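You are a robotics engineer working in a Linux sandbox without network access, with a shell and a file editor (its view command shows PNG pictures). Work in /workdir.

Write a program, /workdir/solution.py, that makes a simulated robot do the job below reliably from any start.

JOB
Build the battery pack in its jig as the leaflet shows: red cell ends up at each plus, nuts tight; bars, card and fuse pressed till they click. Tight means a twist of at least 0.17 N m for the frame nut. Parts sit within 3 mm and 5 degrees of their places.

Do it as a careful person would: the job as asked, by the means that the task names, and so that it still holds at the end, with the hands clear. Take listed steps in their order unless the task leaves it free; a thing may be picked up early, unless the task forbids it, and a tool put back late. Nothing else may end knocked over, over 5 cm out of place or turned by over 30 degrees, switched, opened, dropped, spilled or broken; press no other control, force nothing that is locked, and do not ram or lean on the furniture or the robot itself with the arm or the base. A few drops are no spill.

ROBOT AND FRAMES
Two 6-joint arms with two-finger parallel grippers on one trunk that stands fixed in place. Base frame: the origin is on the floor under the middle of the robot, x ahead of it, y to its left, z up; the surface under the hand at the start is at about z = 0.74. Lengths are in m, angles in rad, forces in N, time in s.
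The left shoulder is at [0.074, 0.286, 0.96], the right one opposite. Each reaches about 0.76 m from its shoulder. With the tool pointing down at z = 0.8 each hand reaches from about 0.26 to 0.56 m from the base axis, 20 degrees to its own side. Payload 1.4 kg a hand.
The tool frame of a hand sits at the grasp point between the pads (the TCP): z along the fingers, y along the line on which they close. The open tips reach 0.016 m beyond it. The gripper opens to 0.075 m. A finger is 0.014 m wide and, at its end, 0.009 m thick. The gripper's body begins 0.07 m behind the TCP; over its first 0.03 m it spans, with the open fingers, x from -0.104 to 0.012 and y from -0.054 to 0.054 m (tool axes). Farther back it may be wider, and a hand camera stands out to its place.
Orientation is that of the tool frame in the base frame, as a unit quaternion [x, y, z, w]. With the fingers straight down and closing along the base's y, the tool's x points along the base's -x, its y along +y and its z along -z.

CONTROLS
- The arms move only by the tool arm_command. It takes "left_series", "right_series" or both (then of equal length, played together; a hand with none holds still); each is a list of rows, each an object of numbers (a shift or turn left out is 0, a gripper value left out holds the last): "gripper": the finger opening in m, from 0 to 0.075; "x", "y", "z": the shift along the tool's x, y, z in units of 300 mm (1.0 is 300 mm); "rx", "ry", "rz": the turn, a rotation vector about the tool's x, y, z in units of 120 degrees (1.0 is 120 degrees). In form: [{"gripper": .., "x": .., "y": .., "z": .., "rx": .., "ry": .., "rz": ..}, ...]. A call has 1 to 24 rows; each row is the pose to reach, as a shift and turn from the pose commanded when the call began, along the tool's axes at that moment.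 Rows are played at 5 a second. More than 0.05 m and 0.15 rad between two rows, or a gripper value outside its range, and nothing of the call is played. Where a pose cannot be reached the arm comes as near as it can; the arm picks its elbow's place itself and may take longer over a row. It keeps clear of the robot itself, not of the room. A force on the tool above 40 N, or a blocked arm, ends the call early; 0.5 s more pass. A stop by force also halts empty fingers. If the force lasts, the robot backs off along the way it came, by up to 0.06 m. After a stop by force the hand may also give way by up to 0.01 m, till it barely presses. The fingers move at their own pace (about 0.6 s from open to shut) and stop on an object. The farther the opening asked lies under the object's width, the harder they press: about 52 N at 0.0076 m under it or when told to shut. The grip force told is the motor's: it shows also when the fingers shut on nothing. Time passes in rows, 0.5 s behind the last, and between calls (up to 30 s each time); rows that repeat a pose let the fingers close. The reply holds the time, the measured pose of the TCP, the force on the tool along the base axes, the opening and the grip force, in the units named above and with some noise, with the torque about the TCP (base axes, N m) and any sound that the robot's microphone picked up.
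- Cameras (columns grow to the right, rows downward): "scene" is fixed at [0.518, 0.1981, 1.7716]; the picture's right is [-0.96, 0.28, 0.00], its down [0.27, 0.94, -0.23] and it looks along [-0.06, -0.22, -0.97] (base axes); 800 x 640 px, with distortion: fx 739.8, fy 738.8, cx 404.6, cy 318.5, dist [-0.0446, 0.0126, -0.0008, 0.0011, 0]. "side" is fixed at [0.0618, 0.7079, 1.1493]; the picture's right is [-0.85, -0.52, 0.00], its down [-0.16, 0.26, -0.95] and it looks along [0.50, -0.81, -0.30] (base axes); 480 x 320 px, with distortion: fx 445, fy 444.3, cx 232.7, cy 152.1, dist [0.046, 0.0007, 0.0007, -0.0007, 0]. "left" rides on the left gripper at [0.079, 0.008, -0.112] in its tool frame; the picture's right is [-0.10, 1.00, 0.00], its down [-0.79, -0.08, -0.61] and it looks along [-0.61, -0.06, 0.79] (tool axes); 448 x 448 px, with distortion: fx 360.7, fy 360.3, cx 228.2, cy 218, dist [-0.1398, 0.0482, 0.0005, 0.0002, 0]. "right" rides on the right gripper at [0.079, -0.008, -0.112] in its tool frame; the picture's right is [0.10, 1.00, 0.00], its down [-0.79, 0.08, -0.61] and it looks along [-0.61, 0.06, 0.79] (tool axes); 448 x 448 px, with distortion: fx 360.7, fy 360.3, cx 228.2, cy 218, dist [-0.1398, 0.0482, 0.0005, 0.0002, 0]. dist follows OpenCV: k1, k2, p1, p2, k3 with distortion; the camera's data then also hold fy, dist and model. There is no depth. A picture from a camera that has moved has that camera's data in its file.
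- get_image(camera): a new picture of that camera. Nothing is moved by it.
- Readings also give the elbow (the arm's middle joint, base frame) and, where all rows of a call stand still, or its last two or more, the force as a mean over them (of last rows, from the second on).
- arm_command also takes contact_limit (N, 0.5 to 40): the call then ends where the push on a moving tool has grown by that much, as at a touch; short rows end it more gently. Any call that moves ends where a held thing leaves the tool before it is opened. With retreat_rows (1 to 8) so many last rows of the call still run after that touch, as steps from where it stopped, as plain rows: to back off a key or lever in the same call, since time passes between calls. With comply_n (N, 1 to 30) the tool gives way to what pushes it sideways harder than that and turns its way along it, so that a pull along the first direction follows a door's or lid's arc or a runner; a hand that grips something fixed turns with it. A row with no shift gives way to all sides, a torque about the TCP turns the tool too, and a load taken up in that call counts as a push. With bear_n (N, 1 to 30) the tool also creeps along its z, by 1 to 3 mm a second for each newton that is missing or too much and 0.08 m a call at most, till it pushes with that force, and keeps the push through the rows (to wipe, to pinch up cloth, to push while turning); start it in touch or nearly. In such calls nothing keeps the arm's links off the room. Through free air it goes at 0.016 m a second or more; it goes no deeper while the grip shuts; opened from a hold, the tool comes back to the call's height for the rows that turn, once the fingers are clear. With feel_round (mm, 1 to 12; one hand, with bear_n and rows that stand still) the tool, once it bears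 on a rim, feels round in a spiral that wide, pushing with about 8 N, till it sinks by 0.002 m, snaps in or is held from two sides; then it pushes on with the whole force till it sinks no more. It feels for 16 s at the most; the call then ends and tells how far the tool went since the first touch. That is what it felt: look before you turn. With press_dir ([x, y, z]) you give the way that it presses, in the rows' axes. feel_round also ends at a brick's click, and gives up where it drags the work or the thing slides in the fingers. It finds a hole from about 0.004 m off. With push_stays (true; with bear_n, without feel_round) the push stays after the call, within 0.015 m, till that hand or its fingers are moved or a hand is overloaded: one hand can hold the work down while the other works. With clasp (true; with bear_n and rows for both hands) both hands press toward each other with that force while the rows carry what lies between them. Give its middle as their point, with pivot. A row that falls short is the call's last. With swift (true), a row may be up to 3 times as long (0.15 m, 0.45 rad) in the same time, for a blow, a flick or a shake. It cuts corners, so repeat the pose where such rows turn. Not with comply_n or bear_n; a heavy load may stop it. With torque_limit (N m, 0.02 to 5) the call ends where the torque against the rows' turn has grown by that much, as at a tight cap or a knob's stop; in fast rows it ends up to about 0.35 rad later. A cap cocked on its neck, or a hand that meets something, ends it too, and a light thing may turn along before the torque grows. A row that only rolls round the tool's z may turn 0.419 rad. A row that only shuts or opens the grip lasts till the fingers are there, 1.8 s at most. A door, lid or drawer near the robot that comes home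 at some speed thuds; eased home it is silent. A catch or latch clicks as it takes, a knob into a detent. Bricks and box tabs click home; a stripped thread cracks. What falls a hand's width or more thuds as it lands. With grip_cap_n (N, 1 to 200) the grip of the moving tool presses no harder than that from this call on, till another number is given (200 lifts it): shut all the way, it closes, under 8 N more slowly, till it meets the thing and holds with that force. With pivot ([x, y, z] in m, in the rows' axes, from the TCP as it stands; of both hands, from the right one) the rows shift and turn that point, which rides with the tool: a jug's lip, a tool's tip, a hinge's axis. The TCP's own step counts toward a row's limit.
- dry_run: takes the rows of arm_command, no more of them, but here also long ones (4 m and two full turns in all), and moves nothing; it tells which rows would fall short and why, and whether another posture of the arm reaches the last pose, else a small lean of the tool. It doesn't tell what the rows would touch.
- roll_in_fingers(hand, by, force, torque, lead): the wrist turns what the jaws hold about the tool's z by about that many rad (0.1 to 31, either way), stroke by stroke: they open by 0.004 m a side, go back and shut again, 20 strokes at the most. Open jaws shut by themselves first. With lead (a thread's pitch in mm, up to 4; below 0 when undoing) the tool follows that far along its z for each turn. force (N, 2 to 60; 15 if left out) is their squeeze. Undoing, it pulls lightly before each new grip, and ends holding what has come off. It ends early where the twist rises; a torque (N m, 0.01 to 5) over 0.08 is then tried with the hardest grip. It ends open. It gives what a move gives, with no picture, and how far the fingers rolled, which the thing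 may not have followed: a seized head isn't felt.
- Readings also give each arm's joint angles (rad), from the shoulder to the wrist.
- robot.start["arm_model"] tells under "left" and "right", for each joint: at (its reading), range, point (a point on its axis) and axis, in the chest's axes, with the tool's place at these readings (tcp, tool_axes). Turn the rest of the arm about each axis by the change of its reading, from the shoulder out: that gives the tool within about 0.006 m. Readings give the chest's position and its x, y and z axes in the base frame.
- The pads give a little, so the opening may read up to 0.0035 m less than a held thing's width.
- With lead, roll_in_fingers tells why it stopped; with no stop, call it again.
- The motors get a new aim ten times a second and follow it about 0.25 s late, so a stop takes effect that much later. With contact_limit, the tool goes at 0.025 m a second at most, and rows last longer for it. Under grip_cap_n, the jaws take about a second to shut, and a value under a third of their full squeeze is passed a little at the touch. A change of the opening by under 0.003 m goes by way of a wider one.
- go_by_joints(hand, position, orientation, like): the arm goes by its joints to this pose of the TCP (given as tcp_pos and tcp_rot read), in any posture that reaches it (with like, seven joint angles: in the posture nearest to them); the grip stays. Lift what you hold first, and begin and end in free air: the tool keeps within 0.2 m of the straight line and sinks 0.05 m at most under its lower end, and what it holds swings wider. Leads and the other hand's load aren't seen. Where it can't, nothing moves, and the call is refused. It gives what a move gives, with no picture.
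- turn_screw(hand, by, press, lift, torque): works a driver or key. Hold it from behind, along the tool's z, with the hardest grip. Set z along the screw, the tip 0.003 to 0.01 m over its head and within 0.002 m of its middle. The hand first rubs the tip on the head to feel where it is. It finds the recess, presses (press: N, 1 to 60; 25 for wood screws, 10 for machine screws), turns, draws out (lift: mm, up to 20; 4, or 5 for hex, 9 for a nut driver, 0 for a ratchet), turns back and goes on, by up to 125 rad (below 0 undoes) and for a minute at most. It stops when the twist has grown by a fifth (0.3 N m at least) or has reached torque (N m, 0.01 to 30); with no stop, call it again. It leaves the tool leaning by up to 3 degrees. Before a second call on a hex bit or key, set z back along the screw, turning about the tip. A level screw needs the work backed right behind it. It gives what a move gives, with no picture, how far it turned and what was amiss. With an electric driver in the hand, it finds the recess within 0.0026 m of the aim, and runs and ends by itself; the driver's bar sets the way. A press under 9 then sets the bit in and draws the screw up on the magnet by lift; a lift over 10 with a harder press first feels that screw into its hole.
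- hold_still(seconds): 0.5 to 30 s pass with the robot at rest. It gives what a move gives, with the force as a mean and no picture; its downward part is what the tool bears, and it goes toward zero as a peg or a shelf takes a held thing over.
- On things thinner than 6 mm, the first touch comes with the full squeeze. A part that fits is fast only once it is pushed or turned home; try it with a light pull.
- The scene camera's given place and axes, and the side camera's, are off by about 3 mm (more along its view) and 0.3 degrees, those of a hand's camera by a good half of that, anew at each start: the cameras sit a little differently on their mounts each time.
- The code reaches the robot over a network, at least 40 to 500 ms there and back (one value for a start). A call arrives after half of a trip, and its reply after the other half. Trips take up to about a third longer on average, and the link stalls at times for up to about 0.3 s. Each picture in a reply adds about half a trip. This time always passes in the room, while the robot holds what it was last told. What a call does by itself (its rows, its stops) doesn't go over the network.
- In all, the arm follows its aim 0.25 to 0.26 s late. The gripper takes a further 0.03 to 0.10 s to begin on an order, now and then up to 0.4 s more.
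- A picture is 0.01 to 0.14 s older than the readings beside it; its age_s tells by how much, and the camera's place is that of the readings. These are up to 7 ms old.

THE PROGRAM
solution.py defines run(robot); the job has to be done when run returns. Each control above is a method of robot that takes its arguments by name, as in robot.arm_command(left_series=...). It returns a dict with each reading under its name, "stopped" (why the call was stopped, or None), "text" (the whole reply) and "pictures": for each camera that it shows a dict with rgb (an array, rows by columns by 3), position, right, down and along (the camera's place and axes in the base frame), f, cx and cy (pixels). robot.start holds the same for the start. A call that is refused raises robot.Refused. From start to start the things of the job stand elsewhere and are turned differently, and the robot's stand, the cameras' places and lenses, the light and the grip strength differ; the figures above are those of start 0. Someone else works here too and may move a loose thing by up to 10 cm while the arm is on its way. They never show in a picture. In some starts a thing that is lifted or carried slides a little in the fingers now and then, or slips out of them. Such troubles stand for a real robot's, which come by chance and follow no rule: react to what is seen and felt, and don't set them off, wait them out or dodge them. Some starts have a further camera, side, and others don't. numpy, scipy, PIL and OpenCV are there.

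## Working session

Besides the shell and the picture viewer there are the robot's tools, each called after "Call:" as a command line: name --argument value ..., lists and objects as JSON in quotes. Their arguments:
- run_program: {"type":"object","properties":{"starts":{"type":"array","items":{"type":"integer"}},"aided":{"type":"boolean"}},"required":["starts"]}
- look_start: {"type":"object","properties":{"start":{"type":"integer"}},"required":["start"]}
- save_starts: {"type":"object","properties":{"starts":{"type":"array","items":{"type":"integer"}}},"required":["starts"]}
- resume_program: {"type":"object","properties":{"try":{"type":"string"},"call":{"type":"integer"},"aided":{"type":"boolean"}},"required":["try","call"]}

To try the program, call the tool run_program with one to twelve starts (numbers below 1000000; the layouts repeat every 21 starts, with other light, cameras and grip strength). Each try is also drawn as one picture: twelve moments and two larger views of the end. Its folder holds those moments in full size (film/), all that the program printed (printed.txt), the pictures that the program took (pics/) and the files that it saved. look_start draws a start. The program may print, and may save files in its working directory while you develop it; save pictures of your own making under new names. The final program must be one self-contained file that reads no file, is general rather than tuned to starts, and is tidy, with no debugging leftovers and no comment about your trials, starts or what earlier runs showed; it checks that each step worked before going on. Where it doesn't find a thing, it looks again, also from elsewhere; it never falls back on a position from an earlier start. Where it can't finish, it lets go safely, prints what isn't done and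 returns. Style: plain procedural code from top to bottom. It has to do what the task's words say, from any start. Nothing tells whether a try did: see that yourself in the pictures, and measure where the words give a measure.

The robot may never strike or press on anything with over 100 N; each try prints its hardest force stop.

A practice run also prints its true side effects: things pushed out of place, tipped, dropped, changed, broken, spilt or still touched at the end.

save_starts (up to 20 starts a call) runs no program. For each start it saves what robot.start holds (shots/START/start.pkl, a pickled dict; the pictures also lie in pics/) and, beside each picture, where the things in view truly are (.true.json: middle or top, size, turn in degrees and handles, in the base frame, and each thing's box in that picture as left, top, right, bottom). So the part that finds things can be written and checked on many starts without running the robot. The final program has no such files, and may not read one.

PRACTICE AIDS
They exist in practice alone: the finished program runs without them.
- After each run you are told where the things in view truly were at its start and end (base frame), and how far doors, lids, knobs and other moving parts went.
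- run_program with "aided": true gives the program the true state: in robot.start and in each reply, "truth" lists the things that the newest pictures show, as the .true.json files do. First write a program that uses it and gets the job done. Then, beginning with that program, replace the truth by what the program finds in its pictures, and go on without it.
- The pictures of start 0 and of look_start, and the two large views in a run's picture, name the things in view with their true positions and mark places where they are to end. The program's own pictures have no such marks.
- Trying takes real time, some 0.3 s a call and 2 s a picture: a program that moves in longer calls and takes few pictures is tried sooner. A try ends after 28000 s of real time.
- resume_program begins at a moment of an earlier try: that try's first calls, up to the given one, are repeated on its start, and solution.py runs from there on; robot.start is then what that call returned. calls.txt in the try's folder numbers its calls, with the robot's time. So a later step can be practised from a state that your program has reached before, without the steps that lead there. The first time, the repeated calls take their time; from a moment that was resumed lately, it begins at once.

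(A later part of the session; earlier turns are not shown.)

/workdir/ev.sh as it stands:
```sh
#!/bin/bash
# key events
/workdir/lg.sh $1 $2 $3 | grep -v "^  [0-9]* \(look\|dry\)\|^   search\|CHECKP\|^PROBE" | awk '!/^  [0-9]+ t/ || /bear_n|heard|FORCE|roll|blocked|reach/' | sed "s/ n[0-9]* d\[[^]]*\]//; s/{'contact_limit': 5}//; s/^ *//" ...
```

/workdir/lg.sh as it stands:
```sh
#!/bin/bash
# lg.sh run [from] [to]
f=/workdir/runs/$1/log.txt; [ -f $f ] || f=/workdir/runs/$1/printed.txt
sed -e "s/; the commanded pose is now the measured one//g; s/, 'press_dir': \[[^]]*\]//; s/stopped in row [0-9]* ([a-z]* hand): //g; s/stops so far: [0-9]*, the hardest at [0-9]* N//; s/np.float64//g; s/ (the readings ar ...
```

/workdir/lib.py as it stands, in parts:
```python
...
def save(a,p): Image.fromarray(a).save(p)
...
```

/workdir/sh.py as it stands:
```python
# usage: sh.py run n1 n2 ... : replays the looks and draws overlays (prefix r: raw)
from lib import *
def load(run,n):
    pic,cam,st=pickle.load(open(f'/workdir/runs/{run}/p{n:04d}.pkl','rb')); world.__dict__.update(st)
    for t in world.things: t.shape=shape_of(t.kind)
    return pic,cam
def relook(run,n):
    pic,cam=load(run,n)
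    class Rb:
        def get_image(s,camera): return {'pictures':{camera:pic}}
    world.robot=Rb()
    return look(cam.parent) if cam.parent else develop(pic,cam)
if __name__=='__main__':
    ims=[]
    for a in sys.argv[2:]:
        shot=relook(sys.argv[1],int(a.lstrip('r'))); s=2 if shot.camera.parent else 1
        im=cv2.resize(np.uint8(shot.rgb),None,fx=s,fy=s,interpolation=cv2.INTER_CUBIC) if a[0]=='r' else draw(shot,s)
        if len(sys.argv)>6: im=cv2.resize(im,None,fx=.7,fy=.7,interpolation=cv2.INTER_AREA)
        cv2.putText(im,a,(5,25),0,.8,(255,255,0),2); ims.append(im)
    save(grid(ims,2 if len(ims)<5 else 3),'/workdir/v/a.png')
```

```bash
cd /workdir; uptime; cat >> lg.sh <<'EOF'
EOF
python - <<'EOF'
s=open('/workdir/lg.sh').read()
s=s.replace("sed -e \"","sed -e \"s/; the commanded pose now lies on the row's line, as far along as the tool got//g; s/the force on the tool changed by as much as was asked/TOUCH/g; s/'grip_cap_n'/cap/; s/'torque_limit'/tl/; s/ {'contact_limit': 5}//; ")
open('/workdir/lg.sh','w').write(s)
EOF
W=170 ./lg.sh 023_start85 | tail -8; W=190 ./lg.sh 023_start86 | awk '/SEAT frame/{n++} n>=1' | sed -n '12,100p'
```

```text
 21:36:28 up  5:04,  0 users,  load average: 0.17, 0.09, 0.16
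PICK nut left at[323.7 218.0 737.6] cost 0.4 legs 1 pitch 0/0 pad[0.0 0 11.0]
  66 t152 l n17 d[-40.9 185.7 -57.9] got[-41.4 183.2 -55.8] F[0.2 0.4 1.8] gap36.8  
  67 look l hand [-1.7 -0.5 -0.5 -0.1 -0.1 0] nut!! 06/0.01
LOSE nut [323.7 218.0 737.6]
TROUBLE the nut is not where it was
CLEAR HANDS
  68 t154 l n4 d[0 0 39.9] got[-0.1 0.1 38.2] F[0.4 0 -1.9] gap36.8  
SEAT nut False 9 real 452
  71 t175 l n21 d[60.5 -81.6 83.1] got[61.6 -82.9 84.3] F[-2.4 1.0 -1.0] gap21.1  
    AIM [0.0 0]
      SLID nut 1.4
  72 look l hand [1.2 0.1 -0.2 -0.1 -0.1 -0.1] holder 0.73/0.86[-0.1 0.4 0 0 0 0] frame 0.74/0.86[-0.4 0.9 -0.1 -0.1 0.1 0] nut 0.72/0.84[-0.1 0 -0.4 -0.5 1.9 0]
  73 t177 l n3 d[-1.7 0.6 -15.8] got[-3.8 1.2 -15.3] F[0.2 -1.9 0.8] gap21.1  
  74 t179 l n2 d[2.0 -0.5 -0.5] got[2.1 -0.2 -0.8] F[0.1 -0.4 0.2] gap21.1  
  75 look l hand [-0.8 0.5 0.1 0 -0.1 0.3] frame 0.86/0.89[0.3 -0.2 -0.2 -0.2 -0.1 0.1] nut 0.72/0.82[0.1 0 -0.1 -0.1 0.3 0]
  76 t181 l n2 d[-0.5 0.7 -2.0] got[-1.8 -0.2 -1.7] F[-0.6 1.1 0.3] gap21.1  
  77 t182 l n2 d[1.3 0.9 -0.3] got[1.3 1.7 -0.4] F[-0.6 0.8 -0.3] gap21.1  
  78 t184 l n2 d[-0.1 -0.8 0] got[0.5 -1.0 0.3] F[-1.9 1.2 -0.2] gap21.1  
  79 t185 l n2 d[-0.6 0.3 -0.3] got[-0.5 -0.1 -0.8] F[1.5 0.3 0] gap21.1  
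  80 t188 l n13 d[-0.1 -0.2 -16.4] got[-1.5 0.1 -9.6] F[-0.1 -1.2 1.2] gap21.0 TOUCH TOUCH
      lower nut [0.1 -0.3 15.4] -> [-1.2 -0.1 5.9][-0.4 0 0.2]
  81 t190 l n5 d[0 -0.1 -5.9] got[0.0 -0.5 -0.2] F[-1.9 0.7 0.3] gap21.0 TOUCH TOUCH
      lower nut [-1.2 -0.1 5.9] -> [-1.2 -0.5 5.7][-0.2 0 0.2]
      SLID nut 1.4
  82 look l hand [0.7 0.9 -0.3 0 0 0] nut 0.82/0.87[-0.5 -0.1 -1.1 -0.6 2.2 0]
      in? True nut out 5.0 [0.1 0.3 4.9][2.0 -0.6 0.2]
  83 t192 l n3 d[0 0 0] got[0 -0.6 0.3] F[0.2 0.1 0.4] gap29.2  
  84 t194 l n3 d[0.2 0.3 25.1] got[-0.9 0.9 23.6] F[0.8 -1.1 -1.2] gap29.2  
  85 look l hand [-0.2 0.4 0.6 0 0 0] 
  86 t200 l n24 d[-7.5 -0.7 18.1] got[-7.1 -1.2 19.3] F[1.7 -0.5 0.6] gap39.9  
  87 t202 l n3 d[7.3 1.8 -4.7] got[5.8 1.9 -4.3] F[-2.1 -0.1 0.1] gap39.9  
  88 look l hand [0.5 0 -0.5 0 0.1 0] nut 0.92/0.90[-0.4 -0.2 0.3 0.4 -0.7 0]
  89 t204 l n4 d[0.2 0.6 -22.5] got[0.8 1.7 -23.0] F[0.6 -0.4 1.1] gap39.9  
  90 look l hand [0.8 -0.5 0.3 0 -0.1 0] 
  91 t207 l n3 d[-0.8 -0.6 -19.1] got[-0.6 0.7 -18.5] F[-0.1 0.4 1.2] gap39.9  
  92 t212 l n23 d[0.0 -1.9 1.8] got[-1.1 -1.3 0.7] F[0.0 0 -0.9] gap39.9  
  93 look l hand [0.4 0.5 0.5 0.1 0 -0.1] 
  94 t217 l n12 d[0.4 -0.6 1.2] got[0.5 -2.5 1.8] F[0.4 -0.1 -0.2] gap39.9  
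  95 look l hand [-0.7 -1.1 -0.1 0 -0.1 0.2] nut 0.86/0.90[0.2 0.1 -0.4 -0.1 -0.3 0]
  96 t221 l n12 d[-1.4 3.3 -3.2] got[-2.9 3.5 -3.7] F[2.1 -1.0 -1.1] gap39.9  
  97 look l hand [1.0 0.2 0 0 0 0.1] 
      in? True nut out 5.5 [0.1 0.5 5.5][1.6 0.3 0.2]
  98 t223 l n2 d[2.1 -0.1 1.0] got[1.3 1.7 0.3] F[0.1 0.7 -1.2] gap39.9  
  99 t224 l n2 d[0.8 -1.8 0.7] got[1.1 -2.4 1.1] F[0.3 -1.3 -1.0] gap39.9  
  100 t227 l n6 d[0.0 0 0] got[0.2 0.2 0.9] F[-2.8 -0.7 0.3] Mz03 G12 gap21.9 {cap: 12} 
  101 t233 l n22 d[-0.7 0.1 1.1] got[-0.7 -0.2 1.4] F[1.1 -2.0 4.9] Mz0.01 G12 gap21.9 {tl: 0.24} 
  102 t235 l n3 d[0.0 0 0] got[-0.3 -0.3 0.1] F[0.0 -0.4 0.6] Mz0.01 G0 gap39.8 {cap: 200} 
  103 t240 l n23 d[0.4 1.0 -2.9] got[0.6 1.6 -4.5] F[2.3 0.2 -0.4] gap39.8  
  104 look l hand [1.2 -0.3 0.2 -0.1 0 0.1] 
      in? True nut out 5.3 [0.3 0.5 5.3][1.2 0.2 0.2]
  105 t244 l n6 d[0 0 0] got[-0.2 1.1 0.5] F[1.8 -0.8 0.5] Mz01 G11 gap21.6 {cap: 12} 
  106 t249 l n22 d[0.7 -1.8 1.0] got[0.1 -0.3 1.4] F[1.4 -1.9 2.7] Mz0.02 G11 gap21.6 {tl: 0.24} 
  107 t251 l n3 d[0 0 0] got[1.2 -0.9 -0.1] F[1.7 -0.6 0] Mz0.03 G0 gap39.6 {cap: 200} 
  108 t256 l n23 d[-1.2 0.7 -0.1] got[-1.4 -0.4 -0.9] F[3.1 -0.5 -0.2] gap39.6  
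  109 look l hand [1.5 -0.3 0 0 0 0.1] 
      in? True nut out 5.0 [0.3 0.5 5.0][1.0 0 0.2]
  110 t258 l n2 d[0.5 2.6 0.5] got[0.5 3.5 0.2] F[1.7 0.3 -0.2] gap39.6  
  111 t262 l n6 d[0.0 0 0] got[0.0 0.3 1.5] F[2.4 -1.1 0.6] Mz0.01 G12 gap22.1 {cap: 12} 
  112 t267 l n22 d[0.3 -3.0 1.1] got[-0.4 -1.9 1.3] F[1.5 -1.7 4.3] Mz0.06 G12 gap22.1 {tl: 0.24} 
  113 t269 l n3 d[0.0 0 0] got[-0.3 -0.2 0.1] F[0.3 0.4 -0.2] Mz01 G0 gap39.9 {cap: 200} 
  114 t275 l n23 d[0.5 0.5 -2.5] got[1.2 -0.7 -3.5] F[1.1 0.5 -1.1] gap39.9  
  115 look l hand [1.4 -0.5 -0.1 0 0.1 0] nut 0.86/0.90[0 0 -0.5 0.1 0 0]
      in? True nut out 4.5 [0.4 0.6 4.5][1.0 -0.1 0.2]
  116 t277 l n2 d[-0.6 2.7 0.3] got[-0.6 3.8 0.4] F[2.7 -1.4 0] gap39.9  
  117 t280 l n6 d[0.0 0 0] got[-0.5 -0.3 0.5] F[1.1 0.3 0.6] Mz01 G11 gap21.8 {cap: 12} 
  118 t286 l n22 d[1.2 -2.4 1.1] got[0.2 -1.7 1.4] F[0.5 -2.6 5.3] Mz0.04 G11 gap21.8 {tl: 0.24} 
  119 t288 l n3 d[0.0 0 0] got[0.1 -0.1 0.4] F[-1.3 -0.1 0.5] Mz0.01 G0 gap39.9 {cap: 200} 
  120 t293 l n23 d[0 0.4 -2.1] got[2.4 0.3 -3.1] F[0.7 0.5 -1.8] gap39.9  
  121 look l hand [0.9 -0.7 0 0.1 0 0.2] nut 0.88/0.91[0 0 -0.6 0.1 -0.1 0]
      in? True nut out 3.9 [0.4 0.6 3.9][0.8 0 0.2]
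  122 t295 l n2 d[-2.7 1.2 0.4] got[-3.5 2.5 0.5] F[-1.7 0.5 -0.6] gap39.9  
  123 t296 l n2 d[0.8 -1.3 -0.2] got[1.2 -0.9 0.7] F[-2.3 1.4 1.1] gap39.9  
  124 t300 l n6 d[0.0 0 0] got[-0.5 0 0.2] F[-2.8 0.2 -0.3] Mz0.00 G11 gap22.1 {cap: 12} 
  125 t305 l n22 d[0.4 -1.4 1.0] got[-0.2 -1.0 1.2] F[0.0 -0.7 5.5] Mz0.08 G12 gap22.1 {tl: 0.24} 
  126 t307 l n3 d[0.0 0 0] got[-0.1 0.1 0.5] F[-0.5 0.6 -0.3] Mz0.01 G0 gap39.7 {cap: 200} 
  127 t312 l n23 d[0.5 0.2 -2.6] got[2.2 -0.6 -4.5] F[-1.9 -0.4 -1.3] gap39.7  
  128 look l hand [1.1 -0.7 -0.1 0.1 -0.1 0.2] nut 0.87/0.90[0.0 0 -0.6 0.1 0 0]
      in? True nut out 3.3 [0.4 0.6 3.3][0.7 -0.1 0.2]
  129 t314 l n2 d[-2.0 2.1 1.1] got[-3.6 2.7 1.0] F[3.1 -1.2 0.1] gap39.7  
  130 t316 l n2 d[1.6 -0.6 0.1] got[1.3 -0.7 0.6] F[-1.7 0.5 -0.1] gap39.7  
  131 t319 l n6 d[0.0 0 0] got[-0.5 -0.2 -0.2] F[3.1 -0.8 0.3] Mz0.00 G11 gap21.7 {cap: 12} 
  132 t324 l n22 d[1.5 0 1.0] got[1.1 0.4 1.7] F[1.6 -1.5 2.3] Mz0.07 G11 gap21.7 {tl: 0.24} 
  133 t326 l n3 d[0.0 0 0] got[1.5 -0.6 -0.6] F[0.8 -0.8 -0.2] Mz0.02 G0 gap39.8 {cap: 200} 
  134 t331 l n23 d[-1.9 0.2 -1.1] got[-2.4 0.6 -1.2] F[2.9 -1.1 -0.3] gap39.8  
  135 look l hand [1.1 -0.5 -0.1 0 -0.1 0.1] nut 0.94/0.91[0 -0.1 -0.4 0.2 -0.1 0]
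      in? True nut out 2.8 [0.3 0.7 2.8][0.5 -0.2 0.2]
  136 t335 l n6 d[0.0 0 0] got[-0.4 0.6 0.6] F[-2.0 -0.1 -0.1] Mz0.05 G13 gap22.3 {cap: 12} 
  137 t341 l n22 d[1.3 -0.1 0.9] got[0.1 0 1.3] F[0.8 -2.4 5.1] Mz0.07 G11 gap21.6 {tl: 0.24} 
  138 t343 l n3 d[0.0 0 0] got[-0.4 -0.3 0.1] F[0.4 -1.0 0.1] Mz0.00 G0 gap40.0 {cap: 200} 
  139 t348 l n23 d[0.7 0.3 -2.1] got[3.7 1.0 -3.7] F[-0.4 0.1 -1.0] gap40.0  
  140 look l hand [1.1 -0.7 -0.2 0.1 0 0.2] nut 0.89/0.90[0 0.1 -0.5 0.1 0 0]
      in? True nut out 2.3 [0.4 0.7 2.3][0.4 -0.3 0.2]
  141 t350 l n2 d[-3.2 0.6 0.9] got[-3.7 1.1 1.2] F[2.6 -0.5 -0.9] gap40.0  
  142 t353 l n6 d[0.0 0 0] got[0.1 -0.1 0.5] F[0.5 0.4 -0.7] Mz01 G12 gap21.6 {cap: 12} 
  143 t359 l n22 d[0.8 -1.6 1.0] got[0.5 -0.7 1.9] F[3.5 -3.2 0.4] Mz0.05 G11 gap21.6 {tl: 0.24} 
  144 t360 l n3 d[0.0 0 0] got[0.5 -0.4 0.2] F[-1.7 0.3 0.2] Mz0.03 G0 gap39.9 {cap: 200} 
  145 t366 l n23 d[-0.5 0.4 -2.4] got[-1.1 -0.1 -4.4] F[2.5 -0.6 -0.1] gap39.9  
```

```bash
cd /workdir; sed -i 's/s\/-0\\.0\/0\/g; s\/ 0\\.0\/ 0\/g/s\/-0\\.0\\b\/0\/g; s\/ 0\\.0\\b\/ 0\/g/' lg.sh; W=200 ./lg.sh 023_start86 146 | grep "tl:\|in?\|TROU\|heard" | cut -c1-190; echo; W=200 ./lg.sh 023_start67 | grep "tl:\|in? .* nut\|TROU\|heard" | cut -c1-190 | tail -22;  W=120 ./ev.sh 023_start67 0 200 | grep "in?\|AIM\|PICK\|the " | paste - - | cut -c1-150
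```

```text
      in? True nut out 1.9 [0.4 0.6 1.9][0.4 -0.3 0.2]
  150 t378 l n22 d[0.6 -1.0 1.0] got[0.0 -1.0 1.5] F[1.6 -1.9 3.5] Mz0.03 G11 gap21.7 {tl: 0.24} 
      in? True nut out 1.3 [0.5 0.7 1.3][0.4 -0.4 0.2]
  157 t397 l n22 d[0.9 -0.4 1.0] got[0.3 0.1 1.6] F[-1.5 -0.1 2.0] Mz0.05 G11 gap22.0 {tl: 0.24} 
      in? True nut out 0.6 [0.5 0.8 0.6][0.3 -0.5 0.2]
  163 t415 l n22 d[0.2 -2.6 0.9] got[-0.6 -2.1 1.7] F[2.4 -0.6 2.7] Mz0.04 G11 gap21.9 {tl: 0.24} 
      in? True nut out 0.1 [0.5 0.8 0.1][0.2 -0.5 0.2]
  170 t434 l n22 d[1.6 0.1 1.1] got[0.3 -0.1 1.3] F[-0.9 -1.4 1.6] Mz0.14 G11 gap22.0 {tl: 0.24} 
      in? True nut out -0.3 [0.6 0.9 -0.3][0.1 -0.5 0.2]
  176 t452 l n22 d[0.8 -3.2 1.1] got[11.1 -13.6 0.2] F[-0.8 -0.8 -0.3] Mz-0.02 G0 gap4.5 {tl: 0.24} the held thing left the tool the held thing left the tool
      in? True nut out -0.3 [-0.2 1.3 -0.3][0.1 -0.6 0.2]
  183 t468 l n22 d[0.1 -0.3 1.3] got[13.7 -2.3 0.2] F[3.1 -1.3 -0.8] Mz-0.02 G0 gap0.0 {tl: 0.24} the held thing left the tool the held thing left the tool
      in? True nut out -0.7 [-0.3 1.1 -0.7][0.1 -0.5 0.2]
  190 t482 l n22 d[-2.2 -0.9 1.4] got[14.0 -2.7 -0.8] F[1.5 -0.6 0.4] Mz-0.03 G8 gap0.3 {tl: 0.24} the held thing left the tool the held thing left the tool
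      in? True nut out -0.7 [-0.4 1.0 -0.7][0 -0.5 0.2]
  197 t500 l n22 d[-1.2 0.2 1.5] got[-0.6 5.1 0.8] F[3.3 0.2 -1.0] Mz0.04 G8 gap21.9 {tl: 0.24} 
      in? True nut out -1.2 [-0.1 0.5 -1.2][-0.1 -0.5 0.2]
  204 t520 l n22 d[0.4 -0.5 1.6] got[0.7 -0.4 0.6] F[2.9 -0.5 -0.1] Mz0.10 G14 gap23.1 {tl: 0.24} 
      in? True nut out -0.7 [0.5 0.4 -0.7][-0.1 -0.4 0.2]
  211 t540 l n22 d[1.5 -0.4 1.5] got[10.5 -12.7 -0.9] F[2.1 -2.9 1.0] Mz0.03 G40 gap0.0 {tl: 0.24} the held thing left the tool the held thing left the tool
      in? True nut out 0.2 [-0.3 1.3 0.2][-0.1 -0.4 0.2]
  216 t553 l n22 d[-1.4 -2.6 1.5] got[13.1 -3.1 0.4] F[-0.6 -0.7 -0.7] Mz0.02 G0 gap3.8 {tl: 0.24} the held thing left the tool the held thing left the tool
TROUBLE the nut does not come tight

      in? True nut out 5.9 [0.4 0.3 5.9][-0.2 0 0.4]
  309 t471 l n22 d[-0.6 4.5 -3.6] got[-0.1 3.0 -2.8] F[3.6 -2.9 2.5] Mz0.04 G8 gap23.4 {tl: 0.24} 
      in? True nut out 5.4 [0.9 0.1 5.4][-0.3 0 0.4]
  316 t489 l n22 d[-1.2 3.6 -3.6] got[-0.3 2.4 -2.9] F[-3.5 2.3 -0.1] Mz0.08 G14 gap23.2 {tl: 0.24} 
      in? True nut out 4.6 [1.1 0.1 4.6][-0.2 -0.1 0.4]
  321 t505 l n22 d[-0.4 3.9 -3.6] got[-0.3 3.3 -3.1] F[2.5 -3.1 4.6] Mz0.11 G12 gap23.2 {tl: 0.24} 
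      in? True nut out 4.1 [1.1 0.3 4.1][-0.1 0 0.4]
  327 t522 l n22 d[-1.1 4.1 -3.6] got[0.2 3.8 -2.7] F[1.9 -2.9 2.8] Mz0.09 G15 gap23.1 {tl: 0.24} 
      in? True nut out 3.6 [1.1 0.2 3.6][-0.1 -0.1 0.4]
  334 t540 l n22 d[-0.1 3.1 -3.6] got[-0.1 2.7 -3.0] F[2.8 -3.1 3.1] Mz0.05 G8 gap22.2 {tl: 0.24} 
      in? True nut out 3.1 [1.1 0.3 3.1][-0.2 -0.3 0.4]
  339 t556 l n22 d[-0.1 5.2 -3.7] got[0.3 4.5 -3.2] F[-0.7 -0.1 1.8] Mz0.08 G14 gap21.9 {tl: 0.24} 
      in? True nut out 2.6 [1.1 0.2 2.6][-0.2 -0.4 0.4]
  345 t574 l n22 d[1.2 3.6 -3.6] got[0.9 2.3 -2.6] F[2.5 -2.4 2.8] Mz0.04 G8 gap22.2 {tl: 0.24} 
      in? True nut out 2.2 [1.1 0.2 2.2][-0.3 -0.5 0.4]
  352 t592 l n22 d[-1.1 2.5 -3.3] got[-0.7 2.5 -2.6] F[3.0 -2.9 2.5] Mz0.06 G7 gap22.5 {tl: 0.24} 
      in? True nut out 1.6 [1.1 0.2 1.6][-0.2 -0.7 0.4]
  359 t610 l n22 d[-0.5 3.2 -3.6] got[-0.8 2.5 -3.0] F[1.9 -1.7 3.7] Mz0.01 G11 gap22.5 {tl: 0.24} 
      in? True nut out 1.2 [1.1 0.3 1.2][-0.1 -0.5 0.4]
  365 t627 l n22 d[-0.1 4.1 -3.8] got[-0.2 2.4 -3.6] F[-3.1 0.8 0.7] Mz0.07 G7 gap23.0 {tl: 0.24} 
      in? True nut out 0.6 [1.1 0.4 0.6][-0.1 -0.5 0.4]
  370 t643 l n22 d[0.3 3.6 -3.5] got[0.3 3.1 -2.8] F[-0.4 -0.1 2.4] Mz0.05 G11 gap23.0 {tl: 0.24} 
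PICK holder left at[498.1 188.0 739.6] cost 0.6 legs 1 pitch 15/15 pad[0 0 11.0]	AIM [0.0 0]
in? False holder out 8.0 [-1.6 0.4 7.3][0.3 0.2 0.3]	AIM [0.0 -2.0]
in? False holder out 7.2 [0.1 -7.8 4.3][-1.3 -0.2 -0.4]	AIM [0.0 2.0]
in? False holder out 7.7 [-1.1 5.0 4.2][1.6 0 0]	AIM [1.8 0]
in? False holder out 7.3 [3.9 1.0 7.1][0.1 -0.1 0.2]	AIM [-1.8 0]
in? False holder out 8.2 [-2.9 0.3 7.8][0.2 0.1 -0.4]	AIM [0.0 -3.9]
in? False holder out 7.1 [0.2 -7.9 5.3][-0.8 -0.1 -0.1]	AIM [0.0 3.9]
in? False holder out 7.6 [-1.1 6.3 4.5][1.4 -0.2 0]	AIM [1.8 -2.0]
in? False holder out 8.0 [2.6 -1.1 7.1][0.3 -0.6 0]	AIM [-1.8 2.0]
in? False holder out 7.9 [-4.4 2.6 7.2][0.2 0.4 0.1]	AIM [-1.8 -2.0]
in? False holder out 8.0 [-3.5 0.6 7.5][0.2 0 0.1]	AIM [1.8 2.0]
in? False holder out 8.1 [0.6 4.0 6.7][0.6 0.2 -0.5]	AIM [0.0 -6.0]
in? False holder out 7.7 [-0.4 -9.9 4.3][-1.5 -0.2 -0.3]	AIM [0.0 6.0]
in? False holder out 8.2 [1.5 5.2 7.6][0.3 -0.2 0.1]	AIM [0.0 0]
in? False holder out 7.8 [-1.3 -1.2 7.5][0.1 0.1 -0.3]	TROUBLE the holder does not go into its place
```

```bash
cd /workdir; for r in 66 71 67 70 80 63; do echo "== $r"; W=400 ./ev.sh 022_start$r | awk '/SEAT holde/{n=1;next} /SEAT frame/{print; exit} n' | grep -v "^lower\|^AIM" | sed -e 's/PICK \([a-z]*\) *[a-z]* \([lr]\)[a-z]* at\[[^]]*\] cost \([0-9.]*\) legs \([0-9]\) pitch \([-0-9/]*\).*/\n\1 \2 c\3 L\4 p\5/; s/in? True [a-z ]*out \([-0-9.]*\).*/ok\1/; s/in? False [a-z ]*out \([-0-9.]*\) \(\[[^]]*\]\).*/NO\2/; s/^[0-9]* t[0-9]* [lr] got.*bear_n.*/feel/; s/SEAT [a-z]* *\([0-9]*\) real.*/=\1/; s/bear_down [a-z ]*//; s/\]\[[^]]*\]$/]/' | tr '\n' ' ' | sed 's/  */ /g; s/\(=[0-9]*\) /\1\n/g' | awk -F= '$NF>60' | cut -c1-900; done
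```

```text
== 66
minus r c0.4 L1 p20/20 feel [1.7 2.7 13.1] -> [6.7 7.8 15.0] NO[7.6 7.5 13.8] SLID minus cell 6.0 NO[0.2 4.2 8.1] the minus cell has shifted too far in the fingers CLEAR HANDS PUT minus cell [460.0 -60.0 738.5] SLID minus cell 1.4 minus r c0.4 L1 p20/20 SLID minus cell 6.0 NO[-0.3 7.7 6.5] the minus cell has shifted too far in the fingers CLEAR HANDS PUT minus cell [460.0 -60.0 738.8] SLID minus cell 1.4 minus r c0.4 L1 p20/20 SLID minus cell 1.4 feel [0.7 1.9 12.9] -> [1.4 3.4 12.8] NO[0.8 4.0 12.6] feel [-3.1 -1.4 12.7] -> [-0.4 0.9 -1.2] ok-1.3 ok-1.2 =215
minus r c1.2 L1 p21/20 SLID minus cell 1.4 feel [-0.4 0.4 5.5] -> [1.1 -0.4 5.6] NO[0.8 0.8 5.7] feel [-1.3 0.7 6.2] -> [0.9 0.2 5.7] NO[0.7 0.5 5.8] SLID minus cell 1.4 feel [-0.6 -1.5 4.4] -> [0.3 -2.1 4.3] SLID minus cell 1.4 NO[0.9 3.0 4.3] feel [-0.4 1.1 16.1] -> [0.2 3.9 15.0] NO[0.5 4.9 15.4] SLID minus cell 1.4 feel [-0.4 -0.2 15.4] -> [0.4 2.7 14.0] NO[0.7 3.2 15.2] the minus cell does not go into its place CLEAR HANDS PUT minus cell [460.0 -180.0 739.3] SLID minus cell 1.4 minus r c0.7 L1 p15/15 ok-0.7 ok-1.3 =242
frame l c4.5 L1 p35/35 the frame slipped out of the fingers CLEAR HANDS LOSE frame [510.3 -30.9 847.6] the frame cannot be reached CLEAR HANDS the frame cannot be reached CLEAR HANDS the frame cannot be reached CLEAR HANDS the frame cannot be reached CLEAR HANDS the frame cannot be reached CLEAR HANDS the frame cannot be reached CLEAR HANDS the frame cannot be reached CLEAR HANDS the frame cannot be reached CLEAR HANDS the frame cannot be reached CLEAR HANDS the frame cannot be reached CLEAR HANDS the frame cannot be reached CLEAR HANDS the frame cannot be reached CLEAR HANDS the frame cannot be reached CLEAR HANDS SEAT frame FAILED 34 real 1878 
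== 71
minus r c0.3 L1 p20/20 feel [1.9 1.1 13.5] -> [2.2 2.6 13.2] NO[3.7 1.1 13.2] feel [-1.6 0.2 13.8] -> [-0.5 1.5 -0.3] SLID minus cell 6.0 NO[0.4 3.2 8.2] SLID minus cell 1.4 feel [-0.9 -1.6 13.3] -> [-1.0 0.4 12.9] NO[0.8 0.2 12.9] the minus cell has shifted too far in the fingers CLEAR HANDS PUT minus cell [400.0 -120.0 737.4] SLID minus cell 6.0 minus r c0.3 L1 p20/20 the minus cell is not where it was CLEAR HANDS minus r c0.6 L1 p15/15 ok0.1 ok0.3 =162
== 67
plus r c1.3 L1 p30/30 feel [-1.2 0.5 13.8] -> [2.5 4.2 14.9] NO[1.5 4.0 14.4] feel [-1.5 -0.3 13.2] -> [0.6 3.2 -0.3] ok-0.4 ok-1.0 =82
minus r c0.4 L1 p20/20 feel [-1.4 0 13.6] -> [1.1 2.7 13.7] NO[0.1 2.4 13.5] feel [0.0 -0.5 13.5] -> [1.3 0.6 -0.2] ok-0.4 ok-1.0 =75
minus r c1.2 L1 p20/20 feel [-1.0 -0.3 14.0] -> [0.1 1.9 14.1] NO[-1.2 1.2 13.8] feel [-1.4 -0.2 14.2] -> [-1.4 1.2 13.5] NO[-2.4 1.0 13.7] SLID minus cell 6.0 NO[0.8 11.6 -5.8] SLID minus cell 6.0 ok-0.9 ok-2.1 =118
== 70
minus r c0.5 L1 p20/20 feel [-1.3 -0.9 14.3] -> [0 1.0 9.3] NO[0.0 0.3 9.1] the minus cell has shifted too far in the fingers CLEAR HANDS PUT minus cell [460.0 -20.0 732.3] minus r c0.5 L1 p20/20 SLID minus cell 1.4 ok0.6 ok0.2 =90
== 80
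== 63
 plus r c1.1 L1 p30/30 52 t144 r got[15.2 58.4 63.3] F[1.5 0.7 0.5] gap0.0 the held thing left the tool heard: thud, thud, thud the held thing left the tool the plus cell slipped out of the fingers CLEAR HANDS LOSE plus cell [357.4 -214.0 839.7] plus r c0.8 L1 p25/25 SLID plus cell 1.4 ok1.6 ok-0.8 =162
LOSE minus cell [409.4 -501.6 737.9] plus r c1.4 L1 p30/30 SLID plus cell 1.4 ok0.6 ok-0.7 =144
no plus cell is to be seen CLEAR HANDS no plus cell is to be seen CLEAR HANDS no plus cell is to be seen CLEAR HANDS no plus cell is to be seen CLEAR HANDS no plus cell is to be seen CLEAR HANDS no plus cell is to be seen CLEAR HANDS no plus cell is to be seen CLEAR HANDS no plus cell is to be seen CLEAR HANDS no plus cell is to be seen CLEAR HANDS no plus cell is to be seen CLEAR HANDS no plus cell is to be seen CLEAR HANDS no plus cell is to be seen CLEAR HANDS no plus cell is to be seen CLEAR HANDS no plus cell is to be seen CLEAR HANDS SEAT plus FAILED 6 real 1386 minus r c0.7 L1 p20/20 ok0.3 ok-0.2 =259
minus r c0.8 L1 p20/20 SLID minus cell 1.4 feel [0.3 0 13.1] -> [8.6 3.2 14.0] NO[7.6 0.6 14.7] SLID minus cell 6.0 feel [-1.4 -0.1 12.6] -> [-2.1 2.3 12.3] NO[-2.2 1.6 12.9] SLID minus cell 6.0 NO[0.7 3.1 8.1] SLID minus cell 6.0 ok1.1 ok0.7 =134
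minus r c1.1 L1 p26/25 feel [0.5 0.2 15.5] -> [2.8 -0.1 15.2] NO[1.7 -0.7 15.0] ok1.7 ok0.7 =87
DRAG frame left [621.4 98.1 737.8] shift [-128.0 0 0] z [ 0.47 -0.17 -0.87] x [-0.81 0.3 -0.5 ] feel frame l c2.5 L1 p35/35 feel [-0.3 0.7 7.7] -> [1.1 -2.6 -1.7] SLID frame 1.4 ok-0.8 ok-0.9 =130
```

```bash
cd /workdir; W=260 ./lg.sh 022_start66 | awk '/SEAT minus 35/{n=1;next} n' | head -62 | sed 's/ F\[[^]]*\] gap[0-9.]*//' | cut -c1-210
```

```text
PICK minus cell right at[568.4 -135.5 743.2] cost 1.2 legs 1 pitch 21/20 pad[0.0 0 57.0]
  406 t680 r n13 d[167.7 -0.4 6.5] got[167.5 0 10.7]  
  407 look r hand [0.1 0.6 1.3 -0.3 0 0] 
  408 t682 r n4 d[-0.3 -1.6 -23.3] got[-0.1 -1.4 -22.3]  
  409 look r hand [-0.2 -0.1 -0.3 0 -0.1 0] 
  410 t684 r n4 d[0.0 0 -21.5] got[-0.6 -0.2 -20.9]  
  411 t685 r n2 d[0.7 0.4 -0.6] got[0.5 0.2 -2.1]  
  412 t686 r n2 d[0.2 0.2 1.5] got[0.5 1.0 0.8]  
  413 t687 r n2 d[-0.3 -0.8 0.7] got[1.2 -0.1 1.3]  
  414 t689 r n3 d[0.0 0 0] got[-1.0 0 -1.4]  
  415 t690 r n4 d[-0.1 -0.1 40.0] got[-1.2 -1.2 37.8]  
  416 t695 r n17 d[-167.2 -20.3 9.1] got[-165.4 -21.0 11.9]  
    AIM [0.0 0]
      SLID minus cell 1.4
  417 look r hand [-0.5 -0.5 -0.3 0 -0.1 0] minus cell 0.72/0.44[2.8 0.5 -3.6 0.9 -4.2 0]
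  418 t697 r n3 d[-2.5 3.3 -15.0] got[-4.7 3.8 -15.5]  
  419 t698 r n2 d[2.2 -0.5 0.5] got[3.5 0.6 0.5]  
  420 t699 r n2 d[-1.4 -0.9 0] got[-0.4 -0.3 0]  
  421 look r hand [0 -0.9 0.2 -0.1 0 0.1] minus cell 0.76/0.54[-0.3 0 0.4 0.1 -0.2 0]
  422 t702 r n2 d[-1.3 -0.3 -2.7] got[-2.3 -0.7 -1.9]  
  423 t703 r n2 d[0.8 0.4 -0.9] got[0.3 0.6 -0.6]  
  424 t704 r n2 d[0.7 -0.3 -0.3] got[0.2 -0.7 -0.6]  
  425 t705 r n2 d[-0.1 0.4 0.3] got[0.3 -1.0 -0.2]  
  426 t706 r n2 d[0.0 1.2 0.5] got[-0.4 2.1 -0.7]  
  427 t709 r n13 d[0.0 0.1 -16.2] got[-0.2 -0.2 -8.9] TOUCH TOUCH
      lower minus cell [-0.4 0.6 14.5] -> [-0.4 0.4 5.6][-0.1 0.2 0.1]
  428 t710 r n5 d[0 0 -5.6] got[0.0 0 -0.1] TOUCH TOUCH
      lower minus cell [-0.4 0.4 5.6] -> [-0.4 0.4 5.5][-0.1 0.2 0.1]
  429 t728 r n10 d[0 0 0] got[0.5 -1.6 -0.9] {'bear_n': 8, 'feel_round': 4}   [0.0001, -0.0001, -0.0001]
  430 t729 r n2 d[5.6 3.8 5.1] got[0.8 0.4 1.0]  
      bear_down minus cell [-0.4 0.4 5.5] -> [1.1 -0.4 5.6][0 0 -0.2]
  431 look r hand [-1.1 0.1 0.2 -0.2 0 0] minus cell 0.73/0.49[0.1 0 0 0 -0.1 0]
      in? False minus cell out 5.7 [0.8 0.8 5.7][0.1 0.1 -0.2]
  432 t731 r n3 d[0 -0.1 15.5] got[-0.1 -0.2 13.8]  
    AIM [-1.3 0]
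  433 look r hand [-0.5 -0.7 0.6 -0.2 0.1 0] minus cell 0.73/0.50[-0.1 0 0 0.1 -0.2 0]
  434 t734 r n2 d[-2.8 -1.3 -0.8] got[-1.6 -1.1 -0.8]  
  435 t735 r n2 d[-1.8 -0.2 0] got[-1.2 0.6 0.5]  
  436 t736 r n2 d[-0.3 -0.2 -0.5] got[0.4 0.9 0.7]  
  437 t737 r n2 d[-0.8 -1.5 -1.2] got[-0.5 -1.2 -1.2]  
  438 look r hand [-0.5 -1.4 -0.5 0.1 -0.1 0.2] minus cell 0.75/0.50[-0.1 0 0 0 0.1 0]
  439 t739 r n2 d[-0.9 -0.2 -3.1] got[-1.0 -1.1 -2.5]  
  440 t740 r n2 d[-0.4 0.6 -0.6] got[0.1 0.2 -0.7]  
  441 t741 r n2 d[-0.5 0.5 0.1] got[-0.7 0.9 -0.3]  
  442 t744 r n13 d[0.0 0.1 -16.2] got[0.3 0.4 -9.4] TOUCH TOUCH
      lower minus cell [-1.4 0.4 15.3] -> [-1.2 0.5 6.0][-0.1 0.2 0]
  443 t745 r n5 d[0 0 -5.9] got[-0.2 0.3 0.2] TOUCH TOUCH
      lower minus cell [-1.2 0.5 6.0] -> [-1.3 0.7 6.2][-0.1 0.2 0]
  444 t763 r n10 d[0.0 0 0] got[0.6 -1.5 -1.7] {'bear_n': 8, 'feel_round': 4}   [0.0, 0.0002, 0]
  445 t764 r n3 d[10.4 5.0 5.5] got[0.8 0.6 1.4]  
      bear_down minus cell [-1.3 0.7 6.2] -> [0.9 0.2 5.7][0.2 -0.3 -0.2]
  446 look r hand [-0.4 0 0.1 -0.2 0.1 0] minus cell 0.74/0.49[0 0 0.1 0 0 0]
      in? False minus cell out 5.8 [0.7 0.5 5.8][0.2 -0.1 -0.1]
  447 t766 r n3 d[0 -0.1 15.4] got[0.6 -0.1 13.7]  
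    AIM [1.3 0]
  448 look r hand [-0.5 -0.5 0.6 -0.1 0 0.1] minus cell 0.76/0.51[-0.3 -0.1 0 0 0.2 0]
  449 t769 r n2 d[-0.5 -1.2 -0.8] got[-0.5 -1.0 0]  
      SLID minus cell 1.4
  450 look r hand [-0.9 -0.7 0.2 -0.1 0 0] minus cell 0.77/0.52[-3.6 -1.0 -0.5 -0.9 3.4 0]
  451 t771 r n2 d[-0.4 -1.6 -2.2] got[-2.3 -3.2 -1.5]  
  452 t772 r n2 d[1.7 1.7 -0.6] got[0.8 -0.3 -0.6]  
  453 t773 r n2 d[0.8 2.0 0] got[-0.7 0.8 -0.8]  
```

```bash
cd /workdir; OMP_NUM_THREADS=1 python sh.py 022_start66 r416 416 r430 430
```

```text
Traceback (most recent call last):
  File "/workdir/sh.py", line 16, in <module>
    shot=relook(sys.argv[1],int(a.lstrip('r'))); s=2 if shot.camera.parent else 1
  File "/workdir/sh.py", line 8, in relook
    pic,cam=load(run,n)
            ~~~~^^^^^^^
  File "/workdir/sh.py", line 4, in load
    pic,cam,st=pickle.load(open(f'/workdir/runs/{run}/p{n:04d}.pkl','rb')); world.__dict__.update(st)
                           ~~~~^^^^^^^^^^^^^^^^^^^^^^^^^^^^^^^^^^^^^^^^^^
FileNotFoundError: [Errno 2] No such file or directory: '/workdir/runs/022_start66/p0416.pkl'
```

View /workdir/v/a.png

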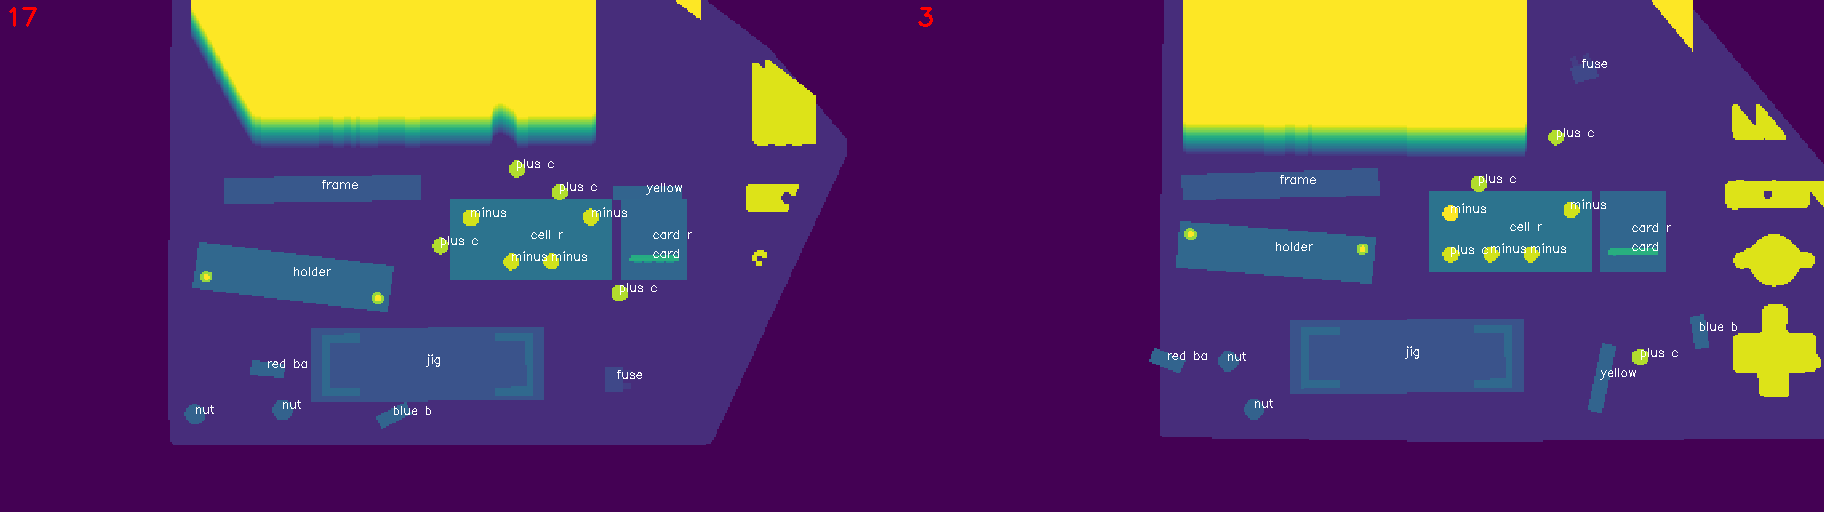

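```bash
cd /workdir; OMP_NUM_THREADS=1 python sh.py 022_start66 r417 417 r431 431; python -c "
from PIL import Image
i=Image.open('v/a.png'); i.resize((i.width*2//3,i.height*2//3),Image.LANCZOS).save('v/a.png')"
```

```text
(no output)
```

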